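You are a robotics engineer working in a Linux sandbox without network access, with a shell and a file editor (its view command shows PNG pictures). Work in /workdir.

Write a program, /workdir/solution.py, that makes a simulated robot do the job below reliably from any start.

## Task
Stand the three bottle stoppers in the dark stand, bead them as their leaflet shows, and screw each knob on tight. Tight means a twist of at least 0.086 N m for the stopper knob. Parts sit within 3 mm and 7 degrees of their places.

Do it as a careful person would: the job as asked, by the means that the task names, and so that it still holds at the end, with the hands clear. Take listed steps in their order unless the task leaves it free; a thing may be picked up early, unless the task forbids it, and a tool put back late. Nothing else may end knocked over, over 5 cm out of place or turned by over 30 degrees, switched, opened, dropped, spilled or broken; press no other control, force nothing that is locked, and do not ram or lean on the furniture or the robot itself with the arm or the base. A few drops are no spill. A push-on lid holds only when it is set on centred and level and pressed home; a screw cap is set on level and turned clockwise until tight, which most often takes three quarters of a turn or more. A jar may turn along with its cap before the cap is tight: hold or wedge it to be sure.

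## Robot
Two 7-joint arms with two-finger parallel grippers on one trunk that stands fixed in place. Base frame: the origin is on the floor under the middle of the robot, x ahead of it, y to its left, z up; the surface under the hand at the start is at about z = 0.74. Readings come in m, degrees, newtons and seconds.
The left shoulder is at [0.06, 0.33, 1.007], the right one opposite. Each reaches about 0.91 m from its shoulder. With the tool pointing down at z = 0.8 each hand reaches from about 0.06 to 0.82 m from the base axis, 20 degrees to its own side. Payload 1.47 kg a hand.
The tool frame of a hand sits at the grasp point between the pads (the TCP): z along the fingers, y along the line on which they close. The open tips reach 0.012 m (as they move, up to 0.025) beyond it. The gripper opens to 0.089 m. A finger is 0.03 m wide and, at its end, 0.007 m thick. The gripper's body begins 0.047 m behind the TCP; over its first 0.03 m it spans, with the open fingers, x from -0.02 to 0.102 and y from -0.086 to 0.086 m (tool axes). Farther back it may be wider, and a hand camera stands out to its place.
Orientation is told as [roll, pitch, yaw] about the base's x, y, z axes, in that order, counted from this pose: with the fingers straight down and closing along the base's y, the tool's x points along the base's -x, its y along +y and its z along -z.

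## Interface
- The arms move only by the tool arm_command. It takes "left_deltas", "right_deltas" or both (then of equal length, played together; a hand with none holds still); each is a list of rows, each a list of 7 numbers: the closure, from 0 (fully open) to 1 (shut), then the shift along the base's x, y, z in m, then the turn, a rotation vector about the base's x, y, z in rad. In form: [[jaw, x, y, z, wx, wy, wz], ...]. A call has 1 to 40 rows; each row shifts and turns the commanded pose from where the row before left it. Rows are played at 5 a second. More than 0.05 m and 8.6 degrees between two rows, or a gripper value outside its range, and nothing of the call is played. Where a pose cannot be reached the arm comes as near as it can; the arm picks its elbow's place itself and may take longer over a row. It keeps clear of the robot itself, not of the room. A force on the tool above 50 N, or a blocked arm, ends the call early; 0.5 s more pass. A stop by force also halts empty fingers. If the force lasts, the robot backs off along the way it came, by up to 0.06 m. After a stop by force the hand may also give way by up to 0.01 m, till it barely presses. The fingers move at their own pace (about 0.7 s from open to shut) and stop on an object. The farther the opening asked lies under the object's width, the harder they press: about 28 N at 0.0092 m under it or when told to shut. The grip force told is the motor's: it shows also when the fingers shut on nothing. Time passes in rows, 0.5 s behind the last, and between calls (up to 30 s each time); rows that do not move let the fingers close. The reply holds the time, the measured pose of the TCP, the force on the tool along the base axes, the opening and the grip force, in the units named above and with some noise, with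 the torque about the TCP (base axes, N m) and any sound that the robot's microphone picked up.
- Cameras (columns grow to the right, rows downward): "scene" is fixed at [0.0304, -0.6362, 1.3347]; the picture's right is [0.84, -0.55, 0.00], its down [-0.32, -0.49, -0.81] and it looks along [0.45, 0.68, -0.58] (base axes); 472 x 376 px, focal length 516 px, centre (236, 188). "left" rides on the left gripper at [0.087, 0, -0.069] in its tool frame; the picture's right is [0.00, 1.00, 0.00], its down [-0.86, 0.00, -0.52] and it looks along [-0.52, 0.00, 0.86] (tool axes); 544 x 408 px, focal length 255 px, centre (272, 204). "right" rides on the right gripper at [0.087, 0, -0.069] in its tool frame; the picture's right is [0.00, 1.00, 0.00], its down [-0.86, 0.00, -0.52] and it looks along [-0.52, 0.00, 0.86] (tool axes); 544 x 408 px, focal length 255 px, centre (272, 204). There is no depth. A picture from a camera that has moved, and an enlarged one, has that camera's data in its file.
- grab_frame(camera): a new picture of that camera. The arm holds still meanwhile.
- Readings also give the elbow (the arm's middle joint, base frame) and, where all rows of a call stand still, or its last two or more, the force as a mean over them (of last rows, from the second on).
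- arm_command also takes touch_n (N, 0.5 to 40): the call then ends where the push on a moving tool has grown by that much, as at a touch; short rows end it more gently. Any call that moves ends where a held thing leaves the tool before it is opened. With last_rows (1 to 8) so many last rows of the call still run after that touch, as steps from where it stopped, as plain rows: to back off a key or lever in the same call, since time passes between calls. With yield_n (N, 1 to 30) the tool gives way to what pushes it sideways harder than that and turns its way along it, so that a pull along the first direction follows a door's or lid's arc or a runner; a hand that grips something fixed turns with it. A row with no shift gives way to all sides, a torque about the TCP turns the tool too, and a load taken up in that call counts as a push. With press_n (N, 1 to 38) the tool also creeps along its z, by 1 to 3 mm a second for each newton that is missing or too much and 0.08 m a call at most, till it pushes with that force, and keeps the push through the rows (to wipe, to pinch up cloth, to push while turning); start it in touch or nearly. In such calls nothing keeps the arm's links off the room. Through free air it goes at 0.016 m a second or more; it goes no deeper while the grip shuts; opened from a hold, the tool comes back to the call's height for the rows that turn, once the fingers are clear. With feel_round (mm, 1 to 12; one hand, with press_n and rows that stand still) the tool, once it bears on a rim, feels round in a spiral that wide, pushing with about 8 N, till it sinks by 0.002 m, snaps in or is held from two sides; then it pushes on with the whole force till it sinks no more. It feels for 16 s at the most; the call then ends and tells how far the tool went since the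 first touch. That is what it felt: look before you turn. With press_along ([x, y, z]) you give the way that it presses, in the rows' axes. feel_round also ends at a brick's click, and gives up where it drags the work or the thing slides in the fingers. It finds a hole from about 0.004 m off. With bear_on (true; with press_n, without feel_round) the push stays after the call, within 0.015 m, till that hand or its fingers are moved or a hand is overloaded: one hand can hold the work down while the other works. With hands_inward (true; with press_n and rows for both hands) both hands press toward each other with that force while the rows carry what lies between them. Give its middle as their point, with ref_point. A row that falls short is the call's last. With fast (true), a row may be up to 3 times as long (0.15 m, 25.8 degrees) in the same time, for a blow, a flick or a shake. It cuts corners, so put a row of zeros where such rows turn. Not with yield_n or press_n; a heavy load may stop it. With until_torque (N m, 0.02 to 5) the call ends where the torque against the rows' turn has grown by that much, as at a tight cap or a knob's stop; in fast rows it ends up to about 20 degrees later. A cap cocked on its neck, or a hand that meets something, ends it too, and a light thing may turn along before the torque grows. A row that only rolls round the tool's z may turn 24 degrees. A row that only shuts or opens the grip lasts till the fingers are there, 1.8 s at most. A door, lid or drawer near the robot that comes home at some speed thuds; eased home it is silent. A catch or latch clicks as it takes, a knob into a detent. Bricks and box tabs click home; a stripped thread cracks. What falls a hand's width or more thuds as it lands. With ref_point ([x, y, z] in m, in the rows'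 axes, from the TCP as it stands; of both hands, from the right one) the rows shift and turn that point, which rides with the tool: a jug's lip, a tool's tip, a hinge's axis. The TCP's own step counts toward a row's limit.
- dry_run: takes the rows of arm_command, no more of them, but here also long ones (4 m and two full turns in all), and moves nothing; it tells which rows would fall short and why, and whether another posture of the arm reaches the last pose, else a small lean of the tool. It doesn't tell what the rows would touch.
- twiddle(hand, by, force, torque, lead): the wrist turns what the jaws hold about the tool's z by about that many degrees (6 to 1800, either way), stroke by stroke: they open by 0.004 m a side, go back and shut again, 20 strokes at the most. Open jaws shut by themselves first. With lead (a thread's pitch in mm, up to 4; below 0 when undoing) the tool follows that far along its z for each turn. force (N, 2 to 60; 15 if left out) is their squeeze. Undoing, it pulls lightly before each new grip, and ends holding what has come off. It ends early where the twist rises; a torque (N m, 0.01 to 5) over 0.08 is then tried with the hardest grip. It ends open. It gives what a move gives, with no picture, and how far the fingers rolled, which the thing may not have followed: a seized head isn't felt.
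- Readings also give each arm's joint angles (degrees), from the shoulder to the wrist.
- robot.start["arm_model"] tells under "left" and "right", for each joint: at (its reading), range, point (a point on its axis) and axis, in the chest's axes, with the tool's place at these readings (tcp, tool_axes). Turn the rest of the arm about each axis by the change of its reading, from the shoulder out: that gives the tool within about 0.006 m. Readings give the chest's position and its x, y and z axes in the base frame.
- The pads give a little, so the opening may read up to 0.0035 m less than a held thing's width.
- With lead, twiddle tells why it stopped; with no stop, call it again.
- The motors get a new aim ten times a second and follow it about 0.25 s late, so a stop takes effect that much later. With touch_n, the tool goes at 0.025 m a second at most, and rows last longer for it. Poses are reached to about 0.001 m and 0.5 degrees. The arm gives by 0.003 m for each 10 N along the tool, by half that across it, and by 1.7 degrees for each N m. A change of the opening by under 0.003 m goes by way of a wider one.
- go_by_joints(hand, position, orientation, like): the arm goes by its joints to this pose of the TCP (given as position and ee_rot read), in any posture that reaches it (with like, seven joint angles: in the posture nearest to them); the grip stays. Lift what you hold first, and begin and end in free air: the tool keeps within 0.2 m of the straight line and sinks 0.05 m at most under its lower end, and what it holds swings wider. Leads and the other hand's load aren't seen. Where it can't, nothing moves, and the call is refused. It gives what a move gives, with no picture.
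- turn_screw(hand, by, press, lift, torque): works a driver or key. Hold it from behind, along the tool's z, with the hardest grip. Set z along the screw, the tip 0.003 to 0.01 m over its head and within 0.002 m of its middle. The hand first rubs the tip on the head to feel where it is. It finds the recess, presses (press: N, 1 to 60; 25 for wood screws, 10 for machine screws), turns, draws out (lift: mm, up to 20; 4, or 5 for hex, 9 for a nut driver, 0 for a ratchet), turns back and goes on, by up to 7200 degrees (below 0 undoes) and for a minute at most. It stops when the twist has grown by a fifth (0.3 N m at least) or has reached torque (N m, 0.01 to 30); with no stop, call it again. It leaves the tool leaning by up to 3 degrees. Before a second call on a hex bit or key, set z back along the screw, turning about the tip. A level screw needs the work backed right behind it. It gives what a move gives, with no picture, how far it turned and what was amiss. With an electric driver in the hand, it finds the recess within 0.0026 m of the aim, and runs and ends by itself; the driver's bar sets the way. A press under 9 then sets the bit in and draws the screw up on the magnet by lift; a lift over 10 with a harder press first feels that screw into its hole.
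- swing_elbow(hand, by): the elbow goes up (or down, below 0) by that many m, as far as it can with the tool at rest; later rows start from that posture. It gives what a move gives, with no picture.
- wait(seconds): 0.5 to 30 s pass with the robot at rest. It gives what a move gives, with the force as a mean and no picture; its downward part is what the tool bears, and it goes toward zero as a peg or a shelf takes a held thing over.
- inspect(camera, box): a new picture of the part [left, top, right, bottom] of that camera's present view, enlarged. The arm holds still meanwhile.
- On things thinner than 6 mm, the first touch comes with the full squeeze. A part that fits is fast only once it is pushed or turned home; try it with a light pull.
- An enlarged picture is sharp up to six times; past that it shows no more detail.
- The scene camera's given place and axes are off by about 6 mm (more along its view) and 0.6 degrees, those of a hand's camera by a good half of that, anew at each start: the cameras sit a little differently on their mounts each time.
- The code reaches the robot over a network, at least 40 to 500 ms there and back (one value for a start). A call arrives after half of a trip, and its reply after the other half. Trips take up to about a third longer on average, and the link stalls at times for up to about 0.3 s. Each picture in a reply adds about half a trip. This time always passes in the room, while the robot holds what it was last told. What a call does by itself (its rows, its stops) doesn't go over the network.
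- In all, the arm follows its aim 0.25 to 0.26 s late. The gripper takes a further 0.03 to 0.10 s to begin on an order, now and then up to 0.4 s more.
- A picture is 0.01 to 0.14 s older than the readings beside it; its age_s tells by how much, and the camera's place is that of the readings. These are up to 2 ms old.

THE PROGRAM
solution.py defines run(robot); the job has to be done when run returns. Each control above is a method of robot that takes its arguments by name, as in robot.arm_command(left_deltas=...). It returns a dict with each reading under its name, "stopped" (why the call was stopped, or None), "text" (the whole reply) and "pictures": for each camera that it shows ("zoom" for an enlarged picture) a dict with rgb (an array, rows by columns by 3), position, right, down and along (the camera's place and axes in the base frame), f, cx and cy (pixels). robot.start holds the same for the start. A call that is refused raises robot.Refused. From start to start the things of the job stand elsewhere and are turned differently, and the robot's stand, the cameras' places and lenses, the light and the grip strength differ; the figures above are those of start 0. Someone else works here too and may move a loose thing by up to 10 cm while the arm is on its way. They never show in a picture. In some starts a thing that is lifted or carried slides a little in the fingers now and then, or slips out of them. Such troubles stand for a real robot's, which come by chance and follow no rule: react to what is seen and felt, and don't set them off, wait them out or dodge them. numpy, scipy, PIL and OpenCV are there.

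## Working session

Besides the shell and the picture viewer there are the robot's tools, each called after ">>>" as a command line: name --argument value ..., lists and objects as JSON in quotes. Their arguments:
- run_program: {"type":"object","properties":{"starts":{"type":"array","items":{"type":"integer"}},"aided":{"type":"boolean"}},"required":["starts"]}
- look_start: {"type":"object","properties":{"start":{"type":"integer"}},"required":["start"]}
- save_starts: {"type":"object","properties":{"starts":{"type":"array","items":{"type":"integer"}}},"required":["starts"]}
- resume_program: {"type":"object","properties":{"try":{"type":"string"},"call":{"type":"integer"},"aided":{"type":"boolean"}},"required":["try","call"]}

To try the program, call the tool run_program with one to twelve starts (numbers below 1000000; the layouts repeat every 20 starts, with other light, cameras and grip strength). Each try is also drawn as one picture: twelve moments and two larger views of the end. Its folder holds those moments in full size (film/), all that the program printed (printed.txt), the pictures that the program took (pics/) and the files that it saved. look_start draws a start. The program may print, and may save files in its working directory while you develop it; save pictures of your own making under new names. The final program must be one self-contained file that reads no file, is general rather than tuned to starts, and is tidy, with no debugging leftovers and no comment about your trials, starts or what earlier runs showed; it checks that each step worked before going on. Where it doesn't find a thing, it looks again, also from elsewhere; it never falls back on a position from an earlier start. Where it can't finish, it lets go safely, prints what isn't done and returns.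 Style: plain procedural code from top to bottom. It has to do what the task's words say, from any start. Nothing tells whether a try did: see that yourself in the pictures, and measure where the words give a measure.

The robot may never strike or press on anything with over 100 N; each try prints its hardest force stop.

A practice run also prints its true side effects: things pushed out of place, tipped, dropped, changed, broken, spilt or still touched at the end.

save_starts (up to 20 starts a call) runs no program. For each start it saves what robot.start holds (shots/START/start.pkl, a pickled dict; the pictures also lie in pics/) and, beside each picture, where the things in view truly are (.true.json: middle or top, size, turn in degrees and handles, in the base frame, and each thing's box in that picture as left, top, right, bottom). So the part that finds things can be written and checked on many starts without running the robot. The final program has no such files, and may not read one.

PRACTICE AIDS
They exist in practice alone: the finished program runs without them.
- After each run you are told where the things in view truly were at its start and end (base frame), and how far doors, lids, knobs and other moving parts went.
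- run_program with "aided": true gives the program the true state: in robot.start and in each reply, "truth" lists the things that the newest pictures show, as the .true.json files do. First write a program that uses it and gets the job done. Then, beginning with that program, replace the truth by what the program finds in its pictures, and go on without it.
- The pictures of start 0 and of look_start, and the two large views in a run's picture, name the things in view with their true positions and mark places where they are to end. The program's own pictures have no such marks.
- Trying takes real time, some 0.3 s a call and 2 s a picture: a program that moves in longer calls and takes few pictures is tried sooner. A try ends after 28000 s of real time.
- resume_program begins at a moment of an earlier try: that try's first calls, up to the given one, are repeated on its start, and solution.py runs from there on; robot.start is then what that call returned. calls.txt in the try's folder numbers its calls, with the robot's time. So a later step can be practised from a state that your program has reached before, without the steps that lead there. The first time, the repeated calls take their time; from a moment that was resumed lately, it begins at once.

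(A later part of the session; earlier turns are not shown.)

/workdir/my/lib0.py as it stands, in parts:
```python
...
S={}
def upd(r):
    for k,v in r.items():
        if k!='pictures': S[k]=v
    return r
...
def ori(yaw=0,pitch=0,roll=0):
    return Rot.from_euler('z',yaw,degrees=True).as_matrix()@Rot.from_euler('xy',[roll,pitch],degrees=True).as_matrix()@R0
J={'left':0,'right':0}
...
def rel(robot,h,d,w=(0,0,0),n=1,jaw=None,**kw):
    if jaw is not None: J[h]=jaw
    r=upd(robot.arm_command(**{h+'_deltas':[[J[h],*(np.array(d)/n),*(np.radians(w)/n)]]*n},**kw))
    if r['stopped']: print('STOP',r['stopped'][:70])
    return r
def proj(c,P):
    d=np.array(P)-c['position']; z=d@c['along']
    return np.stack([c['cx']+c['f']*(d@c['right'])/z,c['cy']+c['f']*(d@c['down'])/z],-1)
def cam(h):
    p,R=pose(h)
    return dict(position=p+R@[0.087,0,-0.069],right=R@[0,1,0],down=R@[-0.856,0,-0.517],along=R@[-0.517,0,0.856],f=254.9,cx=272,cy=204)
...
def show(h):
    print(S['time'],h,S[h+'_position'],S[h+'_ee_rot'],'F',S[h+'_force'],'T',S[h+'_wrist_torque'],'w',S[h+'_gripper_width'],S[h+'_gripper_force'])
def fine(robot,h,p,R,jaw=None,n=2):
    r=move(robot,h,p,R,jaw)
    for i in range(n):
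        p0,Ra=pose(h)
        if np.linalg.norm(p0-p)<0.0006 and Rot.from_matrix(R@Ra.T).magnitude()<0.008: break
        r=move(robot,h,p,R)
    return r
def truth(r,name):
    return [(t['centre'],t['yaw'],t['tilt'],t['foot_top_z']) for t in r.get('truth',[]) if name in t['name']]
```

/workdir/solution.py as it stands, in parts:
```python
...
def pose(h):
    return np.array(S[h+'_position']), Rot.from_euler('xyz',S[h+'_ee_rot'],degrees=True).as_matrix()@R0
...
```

>>> resume_program --try "011_start0" --call 132 --aided true

```text
start 0: the program ran to its end; ended at 460 s after 111 calls; force stops 0; side effects: stopper knob1 is still touched; stopper is still touched; picture: runs/013_start0/film.png
truly, at the start (base frame, m): dark stopper stand middle [0.391, -0.024, 0.766], turned -98.0 degrees; bottle stopper middle [0.486, 0.039, 0.807], turned -94.0 degrees; gold disc bead middle [0.302, 0.132, 0.745], turned -10.0 degrees; blue ball bead middle [0.333, -0.27, 0.75], turned 160.0 degrees; gold disc bead middle [0.427, 0.276, 0.754], turned 28.0 degrees; white ball bead middle [0.442, -0.264, 0.747], turned -90.0 degrees; bottle stopper middle [0.482, -0.013, 0.807], turned -94.0 degrees; white ball bead middle [0.312, -0.085, 0.747], turned 117.0 degrees; orange ball bead middle [0.552, -0.178, 0.753], turned 108.0 degrees; white ball bead middle [0.26, 0.085, 0.747], turned 79.0 degrees; bottle stopper middle [0.479, -0.065, 0.807], turned -94.0 degrees; green ring bead middle [0.297, -0.006, 0.746], turned -90.0 degrees; gold disc bead middle [0.3, 0.2, 0.745], turned -123.0 degrees; red barrel bead middle [0.422, -0.192, 0.76], turned 138.0 degrees; gold disc bead middle [0.24, 0.04, 0.745], turned 37.0 degrees; stopper knob middle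 [0.573, -0.064, 0.748], turned 5.0 degrees
truly, at the end (base frame, m): dark stopper stand middle [0.392, -0.022, 0.766], turned -98.0 degrees; bottle stopper middle [0.486, 0.039, 0.807], turned -94.0 degrees; gold disc bead middle [0.302, 0.132, 0.745], turned -10.0 degrees; blue ball bead middle [0.333, -0.27, 0.75], turned 160.0 degrees; gold disc bead middle [0.427, 0.276, 0.754], turned 28.0 degrees; white ball bead middle [0.442, -0.264, 0.747], turned -90.0 degrees; bottle stopper middle [0.482, -0.013, 0.807], turned -94.0 degrees; white ball bead middle [0.384, -0.079, 0.813], turned 126.0 degrees; orange ball bead middle [0.384, -0.079, 0.833], turned 111.0 degrees; white ball bead middle [0.385, -0.079, 0.853], turned 86.0 degrees; bottle stopper middle [0.384, -0.079, 0.807], turned -88.0 degrees; green ring bead middle [0.297, -0.006, 0.746], turned -90.0 degrees; gold disc bead middle [0.3, 0.2, 0.745], turned -123.0 degrees; red barrel bead middle [0.423, -0.19, 0.76], turned 137.0 degrees; gold disc bead middle [0.24, 0.04, 0.745], turned 37.0 degrees; stopper knob middle [0.573, -0.064, 0.748], turned 5.0 degrees
323.9 right [0.3825, -0.0804, 0.8912] [-1.7, 0.2, -179.9] F [-0.8, -0.8, 0.6] T [-0.04, 0.05, 0.04] w 0.0266 0.0
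328.2 right [0.3841, -0.0788, 0.8888] [-3.5, 0.1, -59.8] F [1.5, 0.4, 1.0] T [0.0, -0.03, -0.01] w 0.0179 27.8
-74.8 0.0179 [0.045, -0.078]  []
-90.2 0.0179 [0.053, -0.07] ([-94.0], []) []
-105.0 0.0179 [-0.035, 0.008]  []
-120.0 0.0176 [0.038, -0.062] ([-94.0], []) []
-134.8 0.0176 [0.078, -0.085]  []
-149.9 0.0176 [0.07, -0.045] ([-94.0], []) []
-164.5 0.0176 [0.107, -0.062]  []
-179.8 0.018 [0.098, -0.048] ([-94.0], []) []
165.2 0.0183 [0.065, -0.02]  []
149.8 0.0175 [0.015, 0.023] ([-94.0], []) []
135.5 0.0181 [0.125, -0.07]  []
120.3 0.0181 [0.143, -0.092] ([-94.0], []) []
105.2 0.0181 [0.058, -0.03]  []
90.2 0.0173 [0.115, -0.115] ([-94.0], []) []
99.6 0.0179 [-0.082, 0.103] ([-91.0], []) []
109.6 0.0179 [-0.098, 0.068]  []
119.9 0.0179 [-0.03, 0.042]  []
129.5 0.0179 [-0.022, 0.075] ([-89.0], []) []
140.2 0.0179 [-0.015, 0.045]  []
149.7 0.0176 [-0.06, 0.092]  []
159.6 0.0176 [-0.057, 0.105] ([-89.0], []) []
169.8 0.0176 [-0.06, 0.115]  []
179.8 0.0176 [-0.082, 0.118]  []
-170.4 0.0182 [-0.068, 0.132] ([-88.0], []) []
```

```bash
cd /workdir; cat > my/e.py <<'E'
rod=np.array([0.384,-0.0792])
def extra(r): return [l[:50] for l in r['text'].split('\n') if not l.startswith(('left_','right_','chest','time','right joints'))]
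def run(robot):
    upd(robot.wait(seconds=0.5))
    h='right'; J[h]=0.7; g='left'; J[g]=1
    def tq(r,n=1):
        rs=[r]+[upd(robot.wait(seconds=0.5)) for i in range(n)]
        return [[r[k+'_wrist_torque'][2] for r in rs] for k in (h,g)]
    def st():
        u,v=proj(cam(h),[*rod,0.868])
        r=robot.inspect(camera=h,box=[int(u-30),int(v-25),int(u+30),int(v+25)]); return len(r['truth']),[t[1] for t in truth(r,'bottle') if t[0][0]<0.42],[t[1] for t in truth(r,'knob') if t[0][2]>0.84]
    rel(robot,h,[0,0,0],[0,0,120],n=6)
    fine(robot,h,[*rod,0.8885],ori(-40))
    rel(robot,h,[0,0,0],jaw=1); show(h); print(st())
    for T in (0.05,0.07,0.09,0.11,0.13,0.15,0.18):
        r=rel(robot,h,[0,0,0],[0,0,-90],n=15,until_torque=T); print(T,S[h+'_ee_rot'][2],S[h+'_gripper_width'],tq(r),st(),extra(r))
        rel(robot,h,[0,0,0],jaw=0.7)
        if not r['stopped']: break
        if S[h+'_ee_rot'][2]<-130 or S[h+'_ee_rot'][2]>0: rel(robot,h,[0,0,0],[0,0,90],n=4)
        rel(robot,h,[0,0,0],jaw=1)
    print(st())
E
cat my/lib0.py my/e.py > solution.py
```

```text
(no output)
```

>>> resume_program --try "011_start0" --call 132 --aided true

```text
start 0: the program ran to its end; ended at 372 s after 43 calls; force stops 0; side effects: stopper bead11 is still touched; stopper knob1 is still touched; stopper is still touched; picture: runs/014_start0/film.png
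truly, at the start (base frame, m): dark stopper stand middle [0.391, -0.024, 0.766], turned -98.0 degrees; bottle stopper middle [0.486, 0.039, 0.807], turned -94.0 degrees; gold disc bead middle [0.302, 0.132, 0.745], turned -10.0 degrees; blue ball bead middle [0.333, -0.27, 0.75], turned 160.0 degrees; gold disc bead middle [0.427, 0.276, 0.754], turned 28.0 degrees; white ball bead middle [0.442, -0.264, 0.747], turned -90.0 degrees; bottle stopper middle [0.482, -0.013, 0.807], turned -94.0 degrees; white ball bead middle [0.312, -0.085, 0.747], turned 117.0 degrees; orange ball bead middle [0.552, -0.178, 0.753], turned 108.0 degrees; white ball bead middle [0.26, 0.085, 0.747], turned 79.0 degrees; bottle stopper middle [0.479, -0.065, 0.807], turned -94.0 degrees; green ring bead middle [0.297, -0.006, 0.746], turned -90.0 degrees; gold disc bead middle [0.3, 0.2, 0.745], turned -123.0 degrees; red barrel bead middle [0.422, -0.192, 0.76], turned 138.0 degrees; gold disc bead middle [0.24, 0.04, 0.745], turned 37.0 degrees; stopper knob middle [0.573, -0.064, 0.748], turned 5.0 degrees
truly, at the end (base frame, m): dark stopper stand middle [0.391, -0.022, 0.766], turned -98.0 degrees; bottle stopper middle [0.486, 0.039, 0.807], turned -94.0 degrees; blue ball bead middle [0.333, -0.27, 0.75], turned 160.0 degrees; gold disc bead middle [0.427, 0.276, 0.754], turned 28.0 degrees; white ball bead middle [0.442, -0.264, 0.747], turned -90.0 degrees; bottle stopper middle [0.482, -0.013, 0.807], turned -94.0 degrees; white ball bead middle [0.384, -0.08, 0.813], turned 120.0 degrees; orange ball bead middle [0.384, -0.08, 0.833], turned 105.0 degrees; white ball bead middle [0.384, -0.079, 0.853], turned 80.0 degrees; bottle stopper middle [0.384, -0.08, 0.807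], turned -94.0 degrees; green ring bead middle [0.297, -0.006, 0.746], turned -90.0 degrees; red barrel bead middle [0.423, -0.19, 0.76], turned 137.0 degrees; gold disc bead middle [0.24, 0.04, 0.745], turned 37.0 degrees; stopper knob middle [0.573, -0.064, 0.748], turned 5.0 degrees; stopper knob middle [0.384, -0.079, 0.868], turned 22.0 degrees; stopper knob middle [0.224, -0.124, 0.748], turned 47.0 degrees
330.7 right [0.3842, -0.0797, 0.8892] [0.2, -0.1, -39.8] F [-0.2, 0.0, -0.1] T [0.0, 0.0, -0.04] w 0.0177 27.7
(16, [-94.0], [])
STOP stopped in row 2 (right hand): the torque grew by the amount asked; th
0.05 -40.9 0.0177 [[-0.07, -0.04], [0.07, 0.01]] (16, [-94.0], []) ['stopped in row 2 (right hand): the torque grew by ']
STOP stopped in row 2 (right hand): the torque grew by the amount asked; th
0.07 -41.5 0.0177 [[-0.02, -0.04], [0.06, 0.04]] (16, [-93.0], []) ['stopped in row 2 (right hand): the torque grew by ']
STOP stopped in row 2 (right hand): the torque grew by the amount asked; th
0.09 -43.0 0.0177 [[-0.07, -0.03], [0.07, 0.07]] (16, [-93.0], []) ['stopped in row 2 (right hand): the torque grew by ']
STOP stopped in row 2 (right hand): the torque grew by the amount asked; th
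0.11 -45.9 0.0175 [[-0.06, 0.03], [0.1, 0.0]] (16, [-93.0], []) ['stopped in row 2 (right hand): the torque grew by ']
STOP stopped in row 3 (right hand): the torque grew by the amount asked; th
0.13 -52.7 0.0173 [[-0.09, -0.03], [0.1, 0.01]] (16, [-93.0], []) ['stopped in row 3 (right hand): the torque grew by ']
STOP stopped in row 3 (right hand): the torque grew by the amount asked; th
0.15 -67.5 0.0173 [[-0.06, -0.03], [0.06, 0.02]] (16, [-94.0], []) ['stopped in row 3 (right hand): the torque grew by ']
STOP stopped in row 5 (right hand): the torque grew by the amount asked; th
0.18 -89.2 0.0177 [[-0.12, -0.03], [0.14, 0.03]] (16, [-94.0], []) ['stopped in row 5 (right hand): the torque grew by ']
(16, [-94.0], [])
```

```bash
mkdir -p /workdir/src; cd /workdir; cat > src/00_head.py <<'E'
"""Stand three bottle stoppers in the dark stand, bead them and screw their knobs tight.

Lengths are in metres and angles in degrees, in the robot's base frame unless told otherwise.
"""
import itertools
from types import SimpleNamespace as Record

import cv2
import numpy as np
from scipy import ndimage
from scipy.optimize import least_squares
from scipy.spatial.transform import Rotation

HANDS = ("right", "left")
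SIDE = {"left": 1, "right": -1}
OTHER = {"left": "right", "right": "left"}
UP = np.array([0.0, 0.0, 1.0])
FINGERS_DOWN = np.diag([-1.0, 1.0, -1.0])
FULL_OPENING = 0.089
TIP_REACH = 0.0253          # the finger ends beyond the TCP when they hold a small thing
CAMERA_AT = np.array([0.087, 0.0, -0.069])
CAMERA_AXES = np.array([[0.0, 1.0, 0.0], [-0.856, 0.0, -0.517], [-0.517, 0.0, 0.856]]).T

# All that is known while the job runs; run() fills it.
W = Record()


class Trouble(Exception):
    """A step cannot be done."""

E
cat > src/10_motion.py <<'E'

# ---------------------------------------------------------------- moving the arms

def unit(v):
    return v / max(np.linalg.norm(v), 1e-12)


def heading(angle):
    """The level unit vector at this angle from the base's x."""
    return np.array([np.cos(np.radians(angle)), np.sin(np.radians(angle)), 0.0])


def bearing(v):
    return np.degrees(np.arctan2(v[1], v[0]))


def wrap(angle):
    return (angle + 180) % 360 - 180


def axes(yaw, pitch=0.0):
    """Tool axes. The camera lies opposite heading(yaw); a pitch below 0 points the fingers along it."""
    return Rotation.from_euler("yz", [pitch, yaw], degrees=True).as_matrix() @ FINGERS_DOWN


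def note(reply):
    W.now.update(reply)
    return reply


def tool(hand):
    """The measured place and axes of a hand."""
    turn = Rotation.from_euler("xyz", W.now[hand + "_ee_rot"], degrees=True).as_matrix()
    return np.array(W.now[hand + "_position"]), turn @ FINGERS_DOWN


def opening(hand):
    return W.now[hand + "_gripper_width"]


def azimuth(hand, place):
    """The direction in which a place lies from the hand's shoulder."""
    return bearing(np.asarray(place) - W.shoulder[hand])


def wrist_yaw(hand, place, yaw):
    """The same yaw, counted within the one turn that the wrist has at this place."""
    middle = azimuth(hand, place) + SIDE[hand] * 180
    return middle + wrap(yaw - middle)


def resync(hand):
    """Take the measured pose as the commanded one."""
    arm = W.arm[hand]
    arm.place, arm.axes = tool(hand)
    arm.yaw += wrap(bearing(arm.axes[:, 1]) - 90 - arm.yaw)
    arm.pitch = -np.degrees(np.arctan2(arm.axes[:, 2] @ heading(arm.yaw), -arm.axes[2, 2]))


def rows_to(hand, poses, step=0.04, turn=8.0):
    """Rows that lead the hand through poses, each given as (place, yaw, pitch)."""
    arm = W.arm[hand]
    place, frame, yaw, pitch = arm.place, arm.axes, arm.yaw, arm.pitch
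    rows = []
    for to_place, to_yaw, to_pitch in poses:
        shift = np.asarray(to_place) - place
        swing = np.hypot(to_yaw - yaw, to_pitch - pitch)
        count = max(1, int(np.ceil(max(np.linalg.norm(shift) / step, swing / turn))))
        for part in np.arange(1, count + 1) / count:
            after = axes(yaw + part * (to_yaw - yaw), pitch + part * (to_pitch - pitch))
            rows.append([arm.jaw, *(shift / count), *Rotation.from_matrix(after @ frame.T).as_rotvec()])
            frame = after
        place, yaw, pitch = place + shift, to_yaw, to_pitch
    return rows


def play(hand, rows, **options):
    """Play rows on one hand and keep its commanded pose. Returns why they were stopped, or None."""
    arm = W.arm[hand]
    for first in range(0, len(rows), 40):
        batch = [[float(value) for value in row] for row in rows[first:first + 40]]
        reply = note(W.robot.arm_command(**{hand + "_deltas": batch}, **options))
        for row in batch:
            arm.place = arm.place + row[1:4]
            arm.axes = Rotation.from_rotvec(row[4:]).as_matrix() @ arm.axes
            arm.yaw += wrap(bearing(arm.axes[:, 1]) - 90 - arm.yaw)
            arm.pitch = -np.degrees(np.arctan2(arm.axes[:, 2] @ heading(arm.yaw), -arm.axes[2, 2]))
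        if reply["stopped"]:
            resync(hand)
            return reply["stopped"]
    return None


def go(hand, *poses, step=0.04, turn=8.0, **options):
    return play(hand, rows_to(hand, poses, step, turn), **options)
E
cat > my/e.py <<'E'
import pickle
def snap(hand,box):
    r=W.robot.inspect(camera=hand,box=box); p=dict(r['pictures']['zoom']); p['hand']=hand; p['tool']=tool(hand); p['truth']=r.get('truth'); return p
def run(robot):
    W.robot=robot; W.now={}; note(robot.start)
    W.shoulder={h:np.array(robot.start['arm_model'][h]['point'][0])+robot.start['chest position'] for h in HANDS}
    W.arm={h:Record(jaw=0,yaw=0) for h in HANDS}
    for h in HANDS: resync(h)
    st=[t for t in robot.start['truth'] if 'stand' in t['name']][0]
    D=dict(survey=[],calib=[],truth=robot.start['truth'],err=[])
    def chk(h):
        p,R=tool(h); D['err'].append((h,W.arm[h].place.copy(),W.arm[h].yaw,W.arm[h].pitch,p-W.arm[h].place,Rotation.from_matrix(R@W.arm[h].axes.T).as_rotvec(),W.now[h+'_joint angles']))
    def park(h):
        P=[0.3,SIDE[h]*0.5,1.05]; go(h,(P,wrist_yaw(h,P,SIDE[h]*70),0)); chk(h)
    park('left')
    for h in HANDS:
        ys=(-0.27,-0.09) if h=='right' else (0.31,0.11)
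        for x,y in ((0.24,ys[0]),(0.39,ys[0]),(0.52,ys[0]),(0.52,ys[1]),(0.39,ys[1]),(0.24,ys[1])):
            yaw=SIDE[h]*(20 if abs(y)>0.2 else 0); pitch=12
            P=np.array([x,y,1.05])-axes(yaw,pitch)@CAMERA_AT
            go(h,(P,yaw,pitch)); chk(h)
            D['survey'].append(snap(h,[72,0,472,300]))
        c=np.array([*st['centre'][:2],0.792])
        az=azimuth(h,c)
        for rel_yaw,pitch,dist,ang in ((40,-20,0.24,0),(40,0,0.19,-12),(130,0,0.24,10),(130,20,0.2,0),(220,0,0.2,0),(310,0,0.24,10))[::1]:
            yaw=az+SIDE[h]*rel_yaw; R=axes(yaw,pitch)
            look=R@CAMERA_AXES@np.array([0,np.sin(np.radians(ang)),np.cos(np.radians(ang))])
            P=c-dist*look-R@CAMERA_AT
            while P[2]<0.915: dist+=0.005; P=c-dist*look-R@CAMERA_AT
            go(h,(P,yaw,pitch)); chk(h)
            v=int(204+255*np.tan(np.radians(ang)))
            D['calib'].append(snap(h,[272-136,v-102,272+136,v+102]))
        park(h)
    pickle.dump(D,open('data.pkl','wb'))
    e=np.array([x[4] for x in D['err']]); print(np.abs(e).max(0).round(4),e.std(0).round(4))
E
cat src/00* src/10* my/e.py > solution.py
```

```text
(no output)
```

>>> run_program --starts '[20,21,22,23]' --aided true

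```text
start 20: the program ran to its end; ended at 75 s after 51 calls; force stops 0; side effects: none; picture: runs/015_start20/film.png
truly, at the start (base frame, m): dark stopper stand middle [0.391, -0.024, 0.766], turned -98.0 degrees; bottle stopper middle [0.486, 0.039, 0.807], turned -94.0 degrees; gold disc bead middle [0.302, 0.132, 0.745], turned -10.0 degrees; blue ball bead middle [0.333, -0.27, 0.75], turned 160.0 degrees; gold disc bead middle [0.427, 0.276, 0.754], turned 28.0 degrees; white ball bead middle [0.442, -0.264, 0.747], turned -90.0 degrees; bottle stopper middle [0.482, -0.013, 0.807], turned -94.0 degrees; white ball bead middle [0.312, -0.085, 0.747], turned 117.0 degrees; orange ball bead middle [0.552, -0.178, 0.753], turned 108.0 degrees; white ball bead middle [0.26, 0.085, 0.747], turned 79.0 degrees; bottle stopper middle [0.479, -0.065, 0.807], turned -94.0 degrees; green ring bead middle [0.297, -0.006, 0.746], turned -90.0 degrees; gold disc bead middle [0.3, 0.2, 0.745], turned -123.0 degrees; red barrel bead middle [0.422, -0.192, 0.76], turned 138.0 degrees; gold disc bead middle [0.24, 0.04, 0.745], turned 37.0 degrees; stopper knob middle [0.573, -0.064, 0.748], turned 4.0 degrees
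truly, at the end (base frame, m): dark stopper stand middle [0.391, -0.024, 0.766], turned -98.0 degrees; bottle stopper middle [0.486, 0.039, 0.807], turned -94.0 degrees; gold disc bead middle [0.302, 0.132, 0.745], turned -10.0 degrees; blue ball bead middle [0.333, -0.27, 0.75], turned 160.0 degrees; gold disc bead middle [0.427, 0.276, 0.754], turned 28.0 degrees; white ball bead middle [0.442, -0.264, 0.747], turned -90.0 degrees; bottle stopper middle [0.482, -0.013, 0.807], turned -94.0 degrees; white ball bead middle [0.312, -0.085, 0.747], turned 117.0 degrees; orange ball bead middle [0.552, -0.178, 0.753], turned 108.0 degrees; white ball bead middle [0.26, 0.085, 0.747], turned 79.0 degrees; bottle stopper middle [0.479, -0.065, 0.807], turned -94.0 degrees; green ring bead middle [0.297, -0.006, 0.746], turned -90.0 degrees; gold disc bead middle [0.3, 0.2, 0.745], turned -123.0 degrees; red barrel bead middle [0.422, -0.192, 0.76], turned 138.0 degrees; gold disc bead middle [0.24, 0.04, 0.745], turned 37.0 degrees; stopper knob middle [0.573, -0.064, 0.748], turned 4.0 degrees
[0.0028 0.0024 0.002 ] [0.001  0.0009 0.001 ]

start 21: the program ran to its end; ended at 65 s after 51 calls; force stops 0; side effects: none; picture: runs/015_start21/film.png
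truly, at the start (base frame, m): dark stopper stand middle [0.405, -0.043, 0.766], turned -91.0 degrees; bottle stopper middle [0.495, -0.003, 0.807], turned -76.0 degrees; gold disc bead middle [0.631, 0.187, 0.745], turned -48.0 degrees; blue ball bead middle [0.316, -0.138, 0.75], turned -25.0 degrees; gold disc bead middle [0.271, 0.002, 0.745], turned 85.0 degrees; white ball bead middle [0.293, -0.321, 0.747], turned -125.0 degrees; bottle stopper middle [0.507, -0.053, 0.807], turned -76.0 degrees; white ball bead middle [0.502, 0.222, 0.747], turned 70.0 degrees; orange ball bead middle [0.533, -0.18, 0.753], turned -44.0 degrees; white ball bead middle [0.227, 0.062, 0.747], turned -133.0 degrees; bottle stopper middle [0.52, -0.104, 0.807], turned -76.0 degrees; green ring bead middle [0.429, -0.331, 0.746], turned -130.0 degrees; gold disc bead middle [0.314, -0.033, 0.745], turned -84.0 degrees; red barrel bead middle [0.401, -0.144, 0.751], turned 138.0 degrees; gold disc bead middle [0.521, -0.23, 0.745], turned -58.0 degrees; stopper knob middle [0.334, -0.321, 0.748], turned 37.0 degrees
truly, at the end (base frame, m): dark stopper stand middle [0.405, -0.043, 0.766], turned -91.0 degrees; bottle stopper middle [0.495, -0.003, 0.807], turned -76.0 degrees; gold disc bead middle [0.631, 0.187, 0.745], turned -48.0 degrees; blue ball bead middle [0.316, -0.138, 0.75], turned -25.0 degrees; gold disc bead middle [0.271, 0.002, 0.745], turned 85.0 degrees; white ball bead middle [0.293, -0.321, 0.747], turned -125.0 degrees; bottle stopper middle [0.507, -0.053, 0.807], turned -76.0 degrees; white ball bead middle [0.502, 0.222, 0.747], turned 70.0 degrees; orange ball bead middle [0.533, -0.18, 0.753], turned -44.0 degrees; white ball bead middle [0.227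, 0.062, 0.747], turned -133.0 degrees; bottle stopper middle [0.52, -0.104, 0.807], turned -76.0 degrees; green ring bead middle [0.429, -0.331, 0.746], turned -130.0 degrees; gold disc bead middle [0.314, -0.033, 0.745], turned -84.0 degrees; gold disc bead middle [0.521, -0.23, 0.745], turned -58.0 degrees; stopper knob middle [0.334, -0.321, 0.748], turned 37.0 degrees; stopper knob middle [0.421, 0.22, 0.748], turned -165.0 degrees
[0.0014 0.0023 0.0016] [0.0006 0.0009 0.0006]

start 22: the program ran to its end; ended at 65 s after 51 calls; force stops 0; side effects: none; picture: runs/015_start22/film.png
truly, at the start (base frame, m): dark stopper stand middle [0.5, 0.049, 0.766], turned -92.0 degrees; bottle stopper middle [0.652, 0.122, 0.807], turned -88.0 degrees; gold disc bead middle [0.581, 0.33, 0.745], turned -61.0 degrees; blue ball bead middle [0.393, -0.169, 0.759], turned 152.0 degrees; gold disc bead middle [0.427, 0.01, 0.745], turned 37.0 degrees; white ball bead middle [0.326, 0.03, 0.747], turned 65.0 degrees; bottle stopper middle [0.654, 0.07, 0.807], turned -88.0 degrees; white ball bead middle [0.286, 0.027, 0.747], turned 148.0 degrees; orange ball bead middle [0.653, -0.067, 0.753], turned -97.0 degrees; white ball bead middle [0.45, 0.339, 0.747], turned -123.0 degrees; bottle stopper middle [0.656, 0.018, 0.807], turned -88.0 degrees; green ring bead middle [0.463, -0.185, 0.755], turned -21.0 degrees; gold disc bead middle [0.431, 0.21, 0.754], turned -101.0 degrees; red barrel bead middle [0.424, 0.134, 0.751], turned 166.0 degrees; gold disc bead middle [0.359, 0.081, 0.745], turned 84.0 degrees; stopper knob middle [0.401, 0.074, 0.748], turned -142.0 degrees
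truly, at the end (base frame, m): dark stopper stand middle [0.5, 0.049, 0.766], turned -92.0 degrees; bottle stopper middle [0.652, 0.122, 0.807], turned -88.0 degrees; gold disc bead middle [0.581, 0.33, 0.745], turned -61.0 degrees; blue ball bead middle [0.393, -0.169, 0.759], turned 152.0 degrees; gold disc bead middle [0.427, 0.01, 0.745], turned 37.0 degrees; white ball bead middle [0.326, 0.03, 0.747], turned 65.0 degrees; bottle stopper middle [0.654, 0.07, 0.807], turned -88.0 degrees; white ball bead middle [0.286, 0.027, 0.747], turned 148.0 degrees; orange ball bead middle [0.653, -0.067, 0.753], turned -97.0 degrees; white ball bead middle [0.45, 0.339, 0.747], turned -123.0 degrees; bottle stopper middle [0.656, 0.018, 0.807], turned -88.0 degrees; green ring bead middle [0.463, -0.185, 0.755], turned -21.0 degrees; gold disc bead middle [0.431, 0.21, 0.754], turned -101.0 degrees; red barrel bead middle [0.424, 0.134, 0.751], turned 166.0 degrees; gold disc bead middle [0.359, 0.081, 0.745], turned 84.0 degrees; stopper knob middle [0.401, 0.074, 0.748], turned -142.0 degrees
[0.0469 0.1083 0.0224] [0.0125 0.0324 0.0083]

start 23: the program ran to its end; ended at 81 s after 51 calls; force stops 0; side effects: none; picture: runs/015_start23/film.png
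truly, at the start (base frame, m): dark stopper stand middle [0.414, 0.0, 0.766], turned -35.0 degrees; bottle stopper middle [0.605, 0.023, 0.807], turned -80.0 degrees; gold disc bead middle [0.507, 0.184, 0.754], turned -13.0 degrees; blue ball bead middle [0.612, 0.134, 0.75], turned -21.0 degrees; gold disc bead middle [0.543, 0.08, 0.745], turned 133.0 degrees; white ball bead middle [0.555, -0.182, 0.747], turned 67.0 degrees; bottle stopper middle [0.614, -0.028, 0.807], turned -80.0 degrees; white ball bead middle [0.654, 0.268, 0.747], turned -68.0 degrees; orange ball bead middle [0.34, -0.226, 0.762], turned 104.0 degrees; white ball bead middle [0.548, 0.018, 0.747], turned 97.0 degrees; bottle stopper middle [0.623, -0.08, 0.807], turned -80.0 degrees; green ring bead middle [0.339, -0.116, 0.751], turned -166.0 degrees; gold disc bead middle [0.398, 0.111, 0.745], turned -88.0 degrees; red barrel bead middle [0.394, -0.058, 0.75], turned 19.0 degrees; gold disc bead middle [0.415, -0.274, 0.745], turned 73.0 degrees; stopper knob middle [0.655, -0.168, 0.748], turned 64.0 degrees
truly, at the end (base frame, m): dark stopper stand middle [0.414, 0.0, 0.766], turned -35.0 degrees; bottle stopper middle [0.605, 0.023, 0.807], turned -80.0 degrees; gold disc bead middle [0.507, 0.184, 0.754], turned -13.0 degrees; blue ball bead middle [0.612, 0.134, 0.75], turned -21.0 degrees; gold disc bead middle [0.543, 0.08, 0.745], turned 133.0 degrees; white ball bead middle [0.555, -0.182, 0.747], turned 67.0 degrees; bottle stopper middle [0.614, -0.028, 0.807], turned -80.0 degrees; white ball bead middle [0.654, 0.268, 0.747], turned -68.0 degrees; orange ball bead middle [0.34, -0.226, 0.762], turned 104.0 degrees; white ball bead middle [0.548, 0.018, 0.747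], turned 97.0 degrees; bottle stopper middle [0.623, -0.08, 0.807], turned -80.0 degrees; green ring bead middle [0.339, -0.116, 0.751], turned -166.0 degrees; gold disc bead middle [0.398, 0.111, 0.745], turned -88.0 degrees; red barrel bead middle [0.394, -0.058, 0.75], turned 19.0 degrees; gold disc bead middle [0.415, -0.274, 0.745], turned 73.0 degrees; stopper knob middle [0.655, -0.168, 0.748], turned 64.0 degrees
[0.0013 0.0013 0.0015] [0.0006 0.0006 0.0007]
```

```bash
cd /workdir; ls runs | tail -4; python3 -c "
import pickle,glob,numpy as np
np.set_printoptions(precision=2,suppress=True,linewidth=200)
D=pickle.load(open(glob.glob('runs/*start20/data.pkl')[0],'rb'))
for h,p,y,pi,e,w,q in D['err']: print(h[0],p,round(y),round(pi),e*1000,np.degrees(w),np.round(q).astype(int))
"
```

```text
015_start20
015_start21
015_start22
015_start23
l [0.3  0.5  1.05] 70 0 [-1.  -0.4  0.3] [-0.16 -0.15  0.2 ] [  18  -49  -35  134  -25   89 -117]
r [ 0.31 -0.29  0.96] -20 12 [ 0.51 -1.2  -0.82] [ 0.15 -0.16  0.06] [  46  -44  -35  147  -15   81 -135]
r [ 0.46 -0.29  0.96] -20 12 [ 0.81 -0.6   1.08] [0.03 0.09 0.1 ] [  58   -8  -54  121   -1   75 -154]
r [ 0.59 -0.29  0.96] -20 12 [ 0.81 -1.2  -0.62] [ 0.06 -0.13  0.08] [  42   29  -52   88   25   86 -174]
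r [ 0.59 -0.09  0.96] 0 12 [ 0.35 -2.4  -0.02] [-0.39 -0.1  -0.12] [  49   39  -42   69   27   92 -171]
r [ 0.46 -0.09  0.96] 0 12 [ 0.65 -0.5   1.08] [-0.2  -0.1  -0.16] [  72   12  -47  106   13   78 -160]
r [ 0.31 -0.09  0.96] 0 12 [-0.35 -1.   -0.02] [-0.2  -0.3  -0.06] [  80  -21  -37  133   -4   72 -132]
r [ 0.3  -0.03  0.92] 3 -20 [0.58 1.35 1.16] [-0.19 -0.01 -0.1 ] [  75  -20  -16  148  -32   45 -101]
r [ 0.41 -0.02  0.92] 3 0 [-2.79 -1.15  0.52] [ 0.2  -0.09  0.06] [  74    2  -34  123    2   54 -143]
r [0.39 0.06 0.92] -87 0 [-1.45 -1.14  0.43] [-0.1   0.1  -0.04] [ 84  12 -37 114   8  57 -49]
r [ 0.39 -0.04  0.92] -87 20 [-1.3  -1.   -1.18] [-0.01  0.19  0.03] [ 81 -12 -45 139  13  39 -66]
r [ 0.42 -0.02  0.92] -177 0 [ 0.31 -1.5   0.8 ] [ 0.   -0.1  -0.24] [ 68   4 -28 121   2  55  36]
r [ 0.39 -0.1   0.92] -267 0 [ 0.15 -0.46  1.63] [ 0.21 -0.29  0.06] [ 64 -11 -29 136  -6  53 126]
r [ 0.3  -0.5   1.05] -70 0 [-0.2  1.4  1.2] [ 0.06  0.13 -0.1 ] [ 69 -87 -40 128 -52 125 -79]
l [0.31 0.33 0.96] 20 12 [ 1.91 -0.2   1.48] [ 0.13 -0.06  0.18] [  42  -45  -37  146  -18   84 -140]
l [0.46 0.33 0.96] 20 12 [-1.39 -0.5   0.18] [ 0.13 -0.06  0.08] [  57   -9  -57  121   -4   75 -157]
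l [0.59 0.33 0.96] 20 12 [-0.79 -0.4  -1.02] [0.15 0.16 0.06] [  35   28  -48   88   22   85 -175]
l [0.59 0.11 0.96] 0 12 [ 0.75 -0.6  -1.32] [ 0.1  -0.1   0.28] [  45   36  -36   72   23   90 -170]
l [0.46 0.11 0.96] 0 12 [ 0.85 -0.2  -0.32] [ 0.1  -0.1   0.28] [  61    8  -37  108   10   77 -159]
l [0.31 0.11 0.96] 0 12 [ 0.45 -0.3  -1.72] [ 0.1  -0.3   0.28] [  69  -21  -29  135   -2   72 -136]
l [ 0.3  -0.01  0.92] -7 -20 [-0.29  0.5   0.96] [0.13 0.29 0.04] [  69  -14   -8  143  -28   42 -106]
l [ 0.41 -0.03  0.92] -7 0 [-0.77 -1.72  2.02] [-0.09  0.11  0.01] [  64    9  -19  115    4   57 -144]
l [ 0.38 -0.1   0.92] 83 0 [ 0.91 -0.15  0.93] [ 0.2  -0.02  0.11] [ 76  18 -25 105   8  60 -49]
l [ 0.39 -0.01  0.92] 83 20 [-0.37 -1.71  1.52] [ 0.19 -0.12  0.04] [ 68  -2 -27 132  23  42 -73]
l [ 0.42 -0.03  0.92] 173 0 [ 0.39 -0.27  1.4 ] [-0.22 -0.18  0.31] [ 72  11 -29 113   6  57  34]
l [0.4  0.06 0.92] 263 0 [-0.41  0.65  1.43] [-0.1   0.01 -0.09] [ 71  -3 -32 129  -2  54 123]
l [0.3  0.5  1.05] 70 0 [1.5 0.4 1. ] [-0.13 -0.06  0.2 ] [ 71 -89 -40 127 -52 127 -78]
```

```bash
cd /workdir; python3 -c "
import pickle,glob,numpy as np,cv2
np.set_printoptions(precision=2,suppress=True,linewidth=200)
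D=pickle.load(open(glob.glob('runs/*start22/data.pkl')[0],'rb'))
for h,p,y,pi,e,w,q in D['err']:
  if np.linalg.norm(e)>0.003: print(h[0],p,round(y),round(pi),e*1000,np.degrees(w),np.round(q).astype(int))
D=pickle.load(open(glob.glob('runs/*start23/data.pkl')[0],'rb'))
ims=[cv2.resize(p['rgb'][::-1,::-1,::-1],(400,300),interpolation=cv2.INTER_AREA) for p in D['survey']+D['calib'][:4]]
cv2.imwrite('my/a.png',np.vstack([np.hstack(ims[i:i+4]) for i in range(0,16,4)]))
"
```

```text
l [0.3  0.5  1.05] 70 0 [-2.7  1.4  0.9] [-0.22 -0.03  0.1 ] [-107  -60   42  132   36   98  173]
r [ 0.31 -0.29  0.96] -20 12 [-2.59 -1.    1.58] [ 0.12 -0.25 -0.04] [  15  -37   -9  148    0   79 -152]
r [ 0.46 -0.29  0.96] -20 12 [-2.39  0.2   2.18] [-0. -0. -0.] [  17   -5  -14  121    4   75 -158]
r [ 0.59 -0.29  0.96] -20 12 [-0.69 -2.4   1.88] [-0.03 -0.09 -0.  ] [  13   21  -14   89    9   82 -162]
r [ 0.59 -0.09  0.96] 0 12 [-0.05 -1.3   2.88] [ 0.1  -0.1  -0.02] [  24   33   -2   70    6   88 -159]
r [ 0.31 -0.09  0.96] 0 12 [-4.05 -3.5  -2.12] [ 0.1  -0.3  -0.02] [  36  -17    3  134    9   72 -145]
r [0.41 0.05 0.92] 1 -20 [ 2.18  1.11 -2.54] [-0.19 -0.   -0.01] [  38    5   14  125  -26   41 -110]
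r [0.52 0.05 0.92] 1 0 [ 2.59 -1.36 -3.68] [ 0.1   0.2  -0.04] [  28   28   14   89   -7   64 -137]
l [0.59 0.33 0.96] 20 12 [ 0.61 -3.5   1.08] [0.11 0.26 0.16] [-129  -59   89   84   56  106  165]
l [0.59 0.11 0.96] 0 12 [-2.45 -3.8  -0.32] [0.29 0.   0.24] [-117  -61   94   69   60  108  173]
l [0.41 0.04 0.92] 7 -20 [-32.5   23.19  16.26] [-1.06 10.65 -2.42] [-56 -88  65 131  72  98 175]
l [0.52 0.05 0.92] 7 0 [-31.65  22.53  16.12] [-2.05 10.64 -2.46] [-91 -70  78  98  68 109 172]
l [ 0.51 -0.03  0.92] 97 0 [-23.47  98.95  17.83] [-10.25   6.06 -85.19] [-98 -90  63  98  86 128 175]
l [0.5  0.06 0.92] 97 20 [-21.79  97.51  18.02] [ -6.13 -23.25 -82.44] [-102  -85   66  117   88  130  155]
l [0.53 0.05 0.92] 187 0 [-46.88 108.3   20.  ] [  -8.06  -27.03 -154.86] [-98 -88  64 121  91 126 175]
l [0.49 0.13 0.92] 277 0 [-7.33 32.05 20.43] [-11.32  21.03 111.41] [-98 -88  64 121  91 126 175]
l [0.3  0.5  1.05] 70 0 [-9.  33.1 22.4] [  0.53 -23.49 111.54] [-73 -56  23 145  20  69 -57]
```

View /workdir/my/a.png

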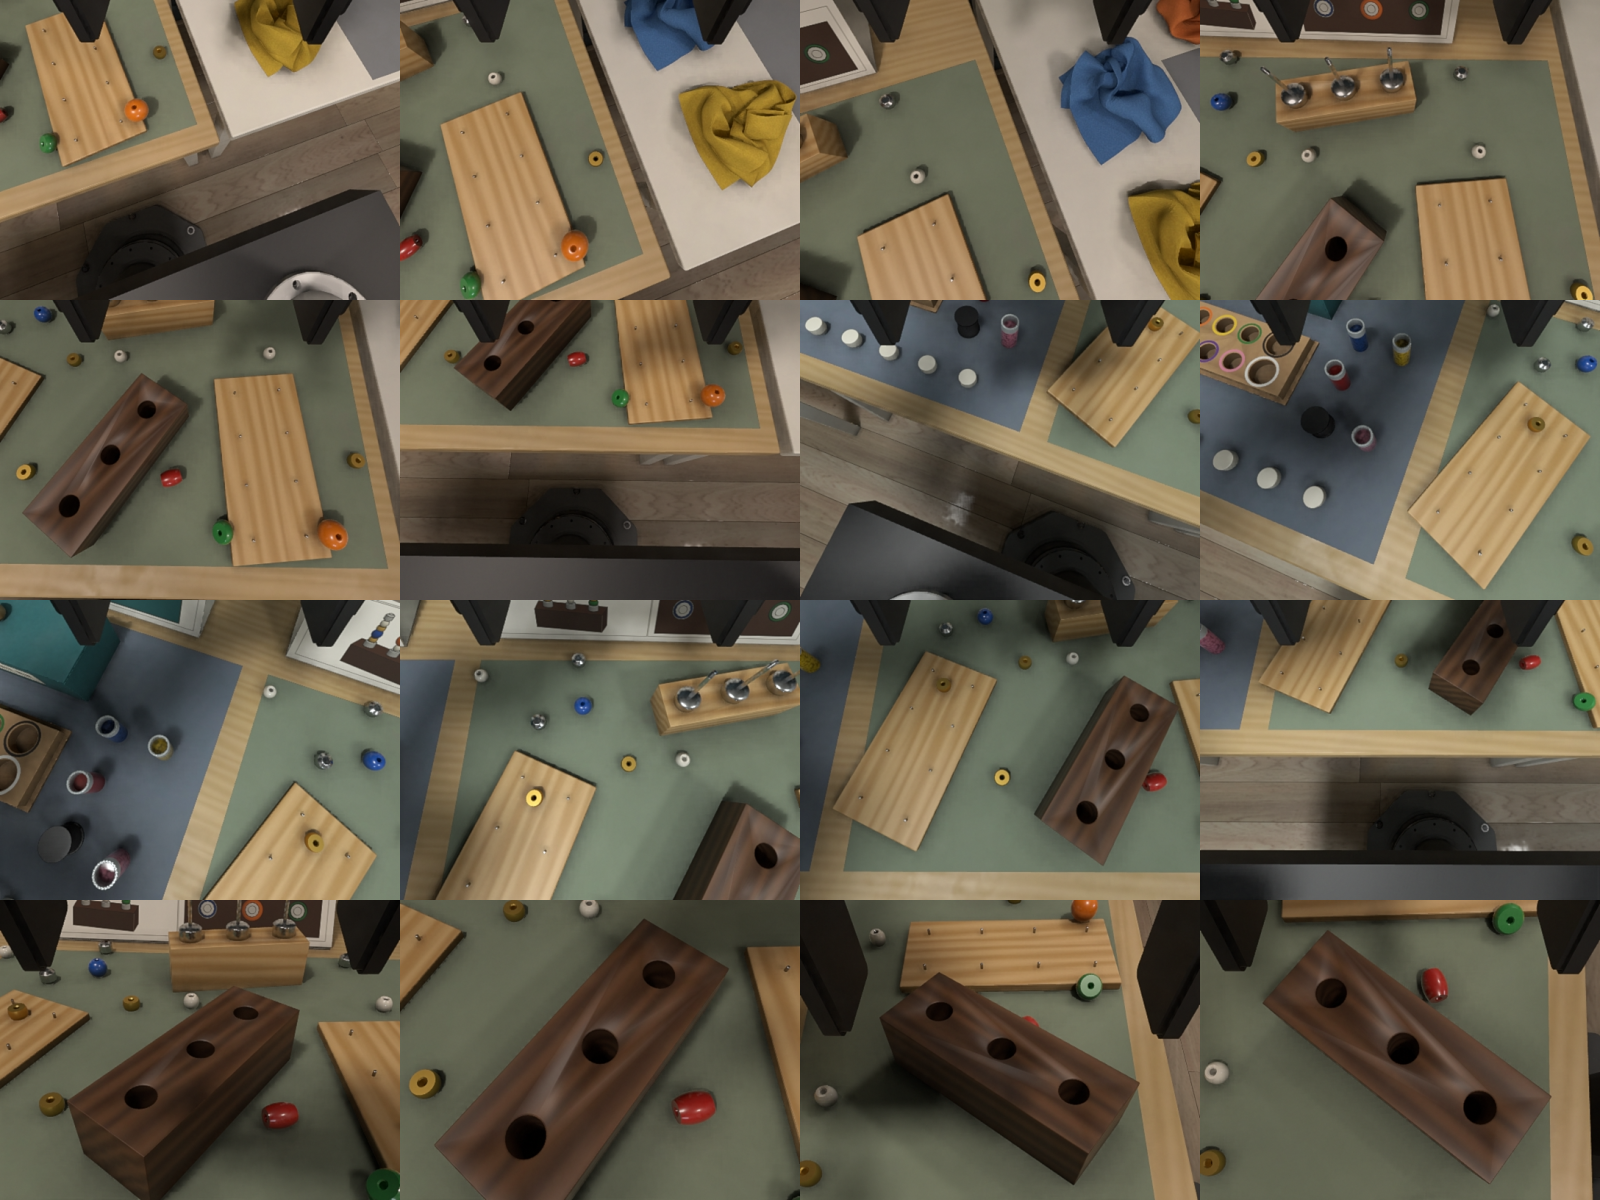

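```bash
cd /workdir; python3 -c "
import pickle,numpy as np
for s in range(20):
    d=pickle.load(open(f'shots/{s}/start.pkl','rb')); print(s,np.round(d['left_joint angles']).astype(int),np.round(d['right_joint angles']).astype(int),d['left_ee_rot'][2],d['right_ee_rot'][2])
" | awk 'NR<=20' | cut -c1-100
cat > my/e.py <<'E'
np.set_printoptions(precision=1,suppress=True,linewidth=200)
def run(robot):
    W.robot=robot; W.now={}; note(robot.start)
    W.shoulder={h:np.array(robot.start['arm_model'][h]['point'][0])+robot.start['chest position'] for h in HANDS}
    W.arm={h:Record(jaw=0,yaw=0) for h in HANDS}
    for h in HANDS: resync(h)
    h='right'
    def err(P): return (tool(h)[0]-P)*1000
    for P,yaw in (([0.45,-0.05,0.95],-30),([0.33,-0.12,0.95],-100),([0.5,0.0,0.95],-180)):
        P=np.array(P); go(h,(P+[0,0,0.03],yaw,0),(P,yaw,0)); out=[err(P)]
        note(robot.wait(seconds=1)); out.append(err(P)); print('arrive',*out); out=[]
        for i in range(5):
            e=P-tool(h)[0]; play(h,[[0,*(0.7*e),0,0,0]]); out.append(err(P))
        print(' corr',*out, 'cmd',(W.arm[h].place-P)*1000); out=[]
        for i in range(6):
            play(h,[[0,0,0,-0.002,0,0,0]]*2); P=P-[0,0,0.004]; out.append(err(P))
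        print(' down',*out); out=[]
        for i in range(10):
            play(h,[[0,0.0004,0,0,0,0,0]]); out.append(err(P)[0])
        for i in range(10):
            play(h,[[0,-0.0004,0,0,0,0,0]]); out.append(err(P)[0])
        print(' x',np.array(out))
E
cat src/00* src/10* my/e.py > solution.py
```

```text
0 [  81  -36  -47  122  -25   84 -137] [  31   -4    0  108    0   76 -149] 0.1 0.0
1 [  78  -28  -45  118  -20   84 -141] [  76  -33  -45  124  -23   82 -140] 0.0 0.0
2 [  50  -30  -16  122   -8   87 -144] [  50  -16  -11  111   -3   85 -141] 0.0 0.0
3 [  38  -21  -15  119   -6   81 -156] [  64  -31  -25  120  -12   88 -138] 0.0 0.0
4 [  56  -29  -36  122  -16   83 -154] [  38   -8  -10  120   -2   68 -151] 0.0 0.0
5 [  36  -23  -15  119   -6   84 -157] [  60  -11  -31  120   -6   70 -148] 0.0 0.0
6 [  36   -7   -7  114   -1   73 -150] [  76  -36  -56  124  -30   79 -148] 0.0 0.1
7 [-50 -24  34 119  14  82 160] [  44  -14   -5  113   -1   80 -141] 0.0 0.0
8 [  85  -52  -54  120  -40   95 -139] [   0   14   35   89   -8   79 -145] 0.1 0.1
9 [  68  -40  -37  122  -23   92 -143] [  66  -15  -36  119   -9   73 -147] 0.0 0.0
10 [-64 -42  37 124  24  92 146] [  28    4    9  103   -1   72 -143] 0.0 0.0
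11 [  84  -56  -41  121  -34  105 -131] [  30    1    4  107    0   72 -146] 0.0 0.0
12 [  60  -47  -38  128  -26   92 -149] [  29    2    6  108    0   70 -145] 0.1 0.0
13 [  44  -27  -21  120  -10   86 -155] [  27   -4    4  110    0   74 -149] 0.0 0.1
14 [  95  -52  -62  121  -44   90 -134] [  81  -16  -50  122  -13   69 -143] 0.1 0.0
15 [  61  -24  -22  118   -9   84 -139] [  76  -38  -45  125  -26   85 -139] 0.0 0.0
16 [-63 -31  44 128  21  77 151] [  28    8   12   96   -2   76 -140] 0.0 0.0
17 [  59  -33  -22  121  -12   90 -140] [  46  -14   -8  113   -2   81 -141] 0.0 0.0
18 [-57  -8  41 106   5  80 162] [  28    9   12   86   -2   86 -140] 0.0 0.0
19 [  37  -21  -15  116   -5   84 -156] [  63  -22  -23  120   -9   80 -138] 0.0 0.0
```

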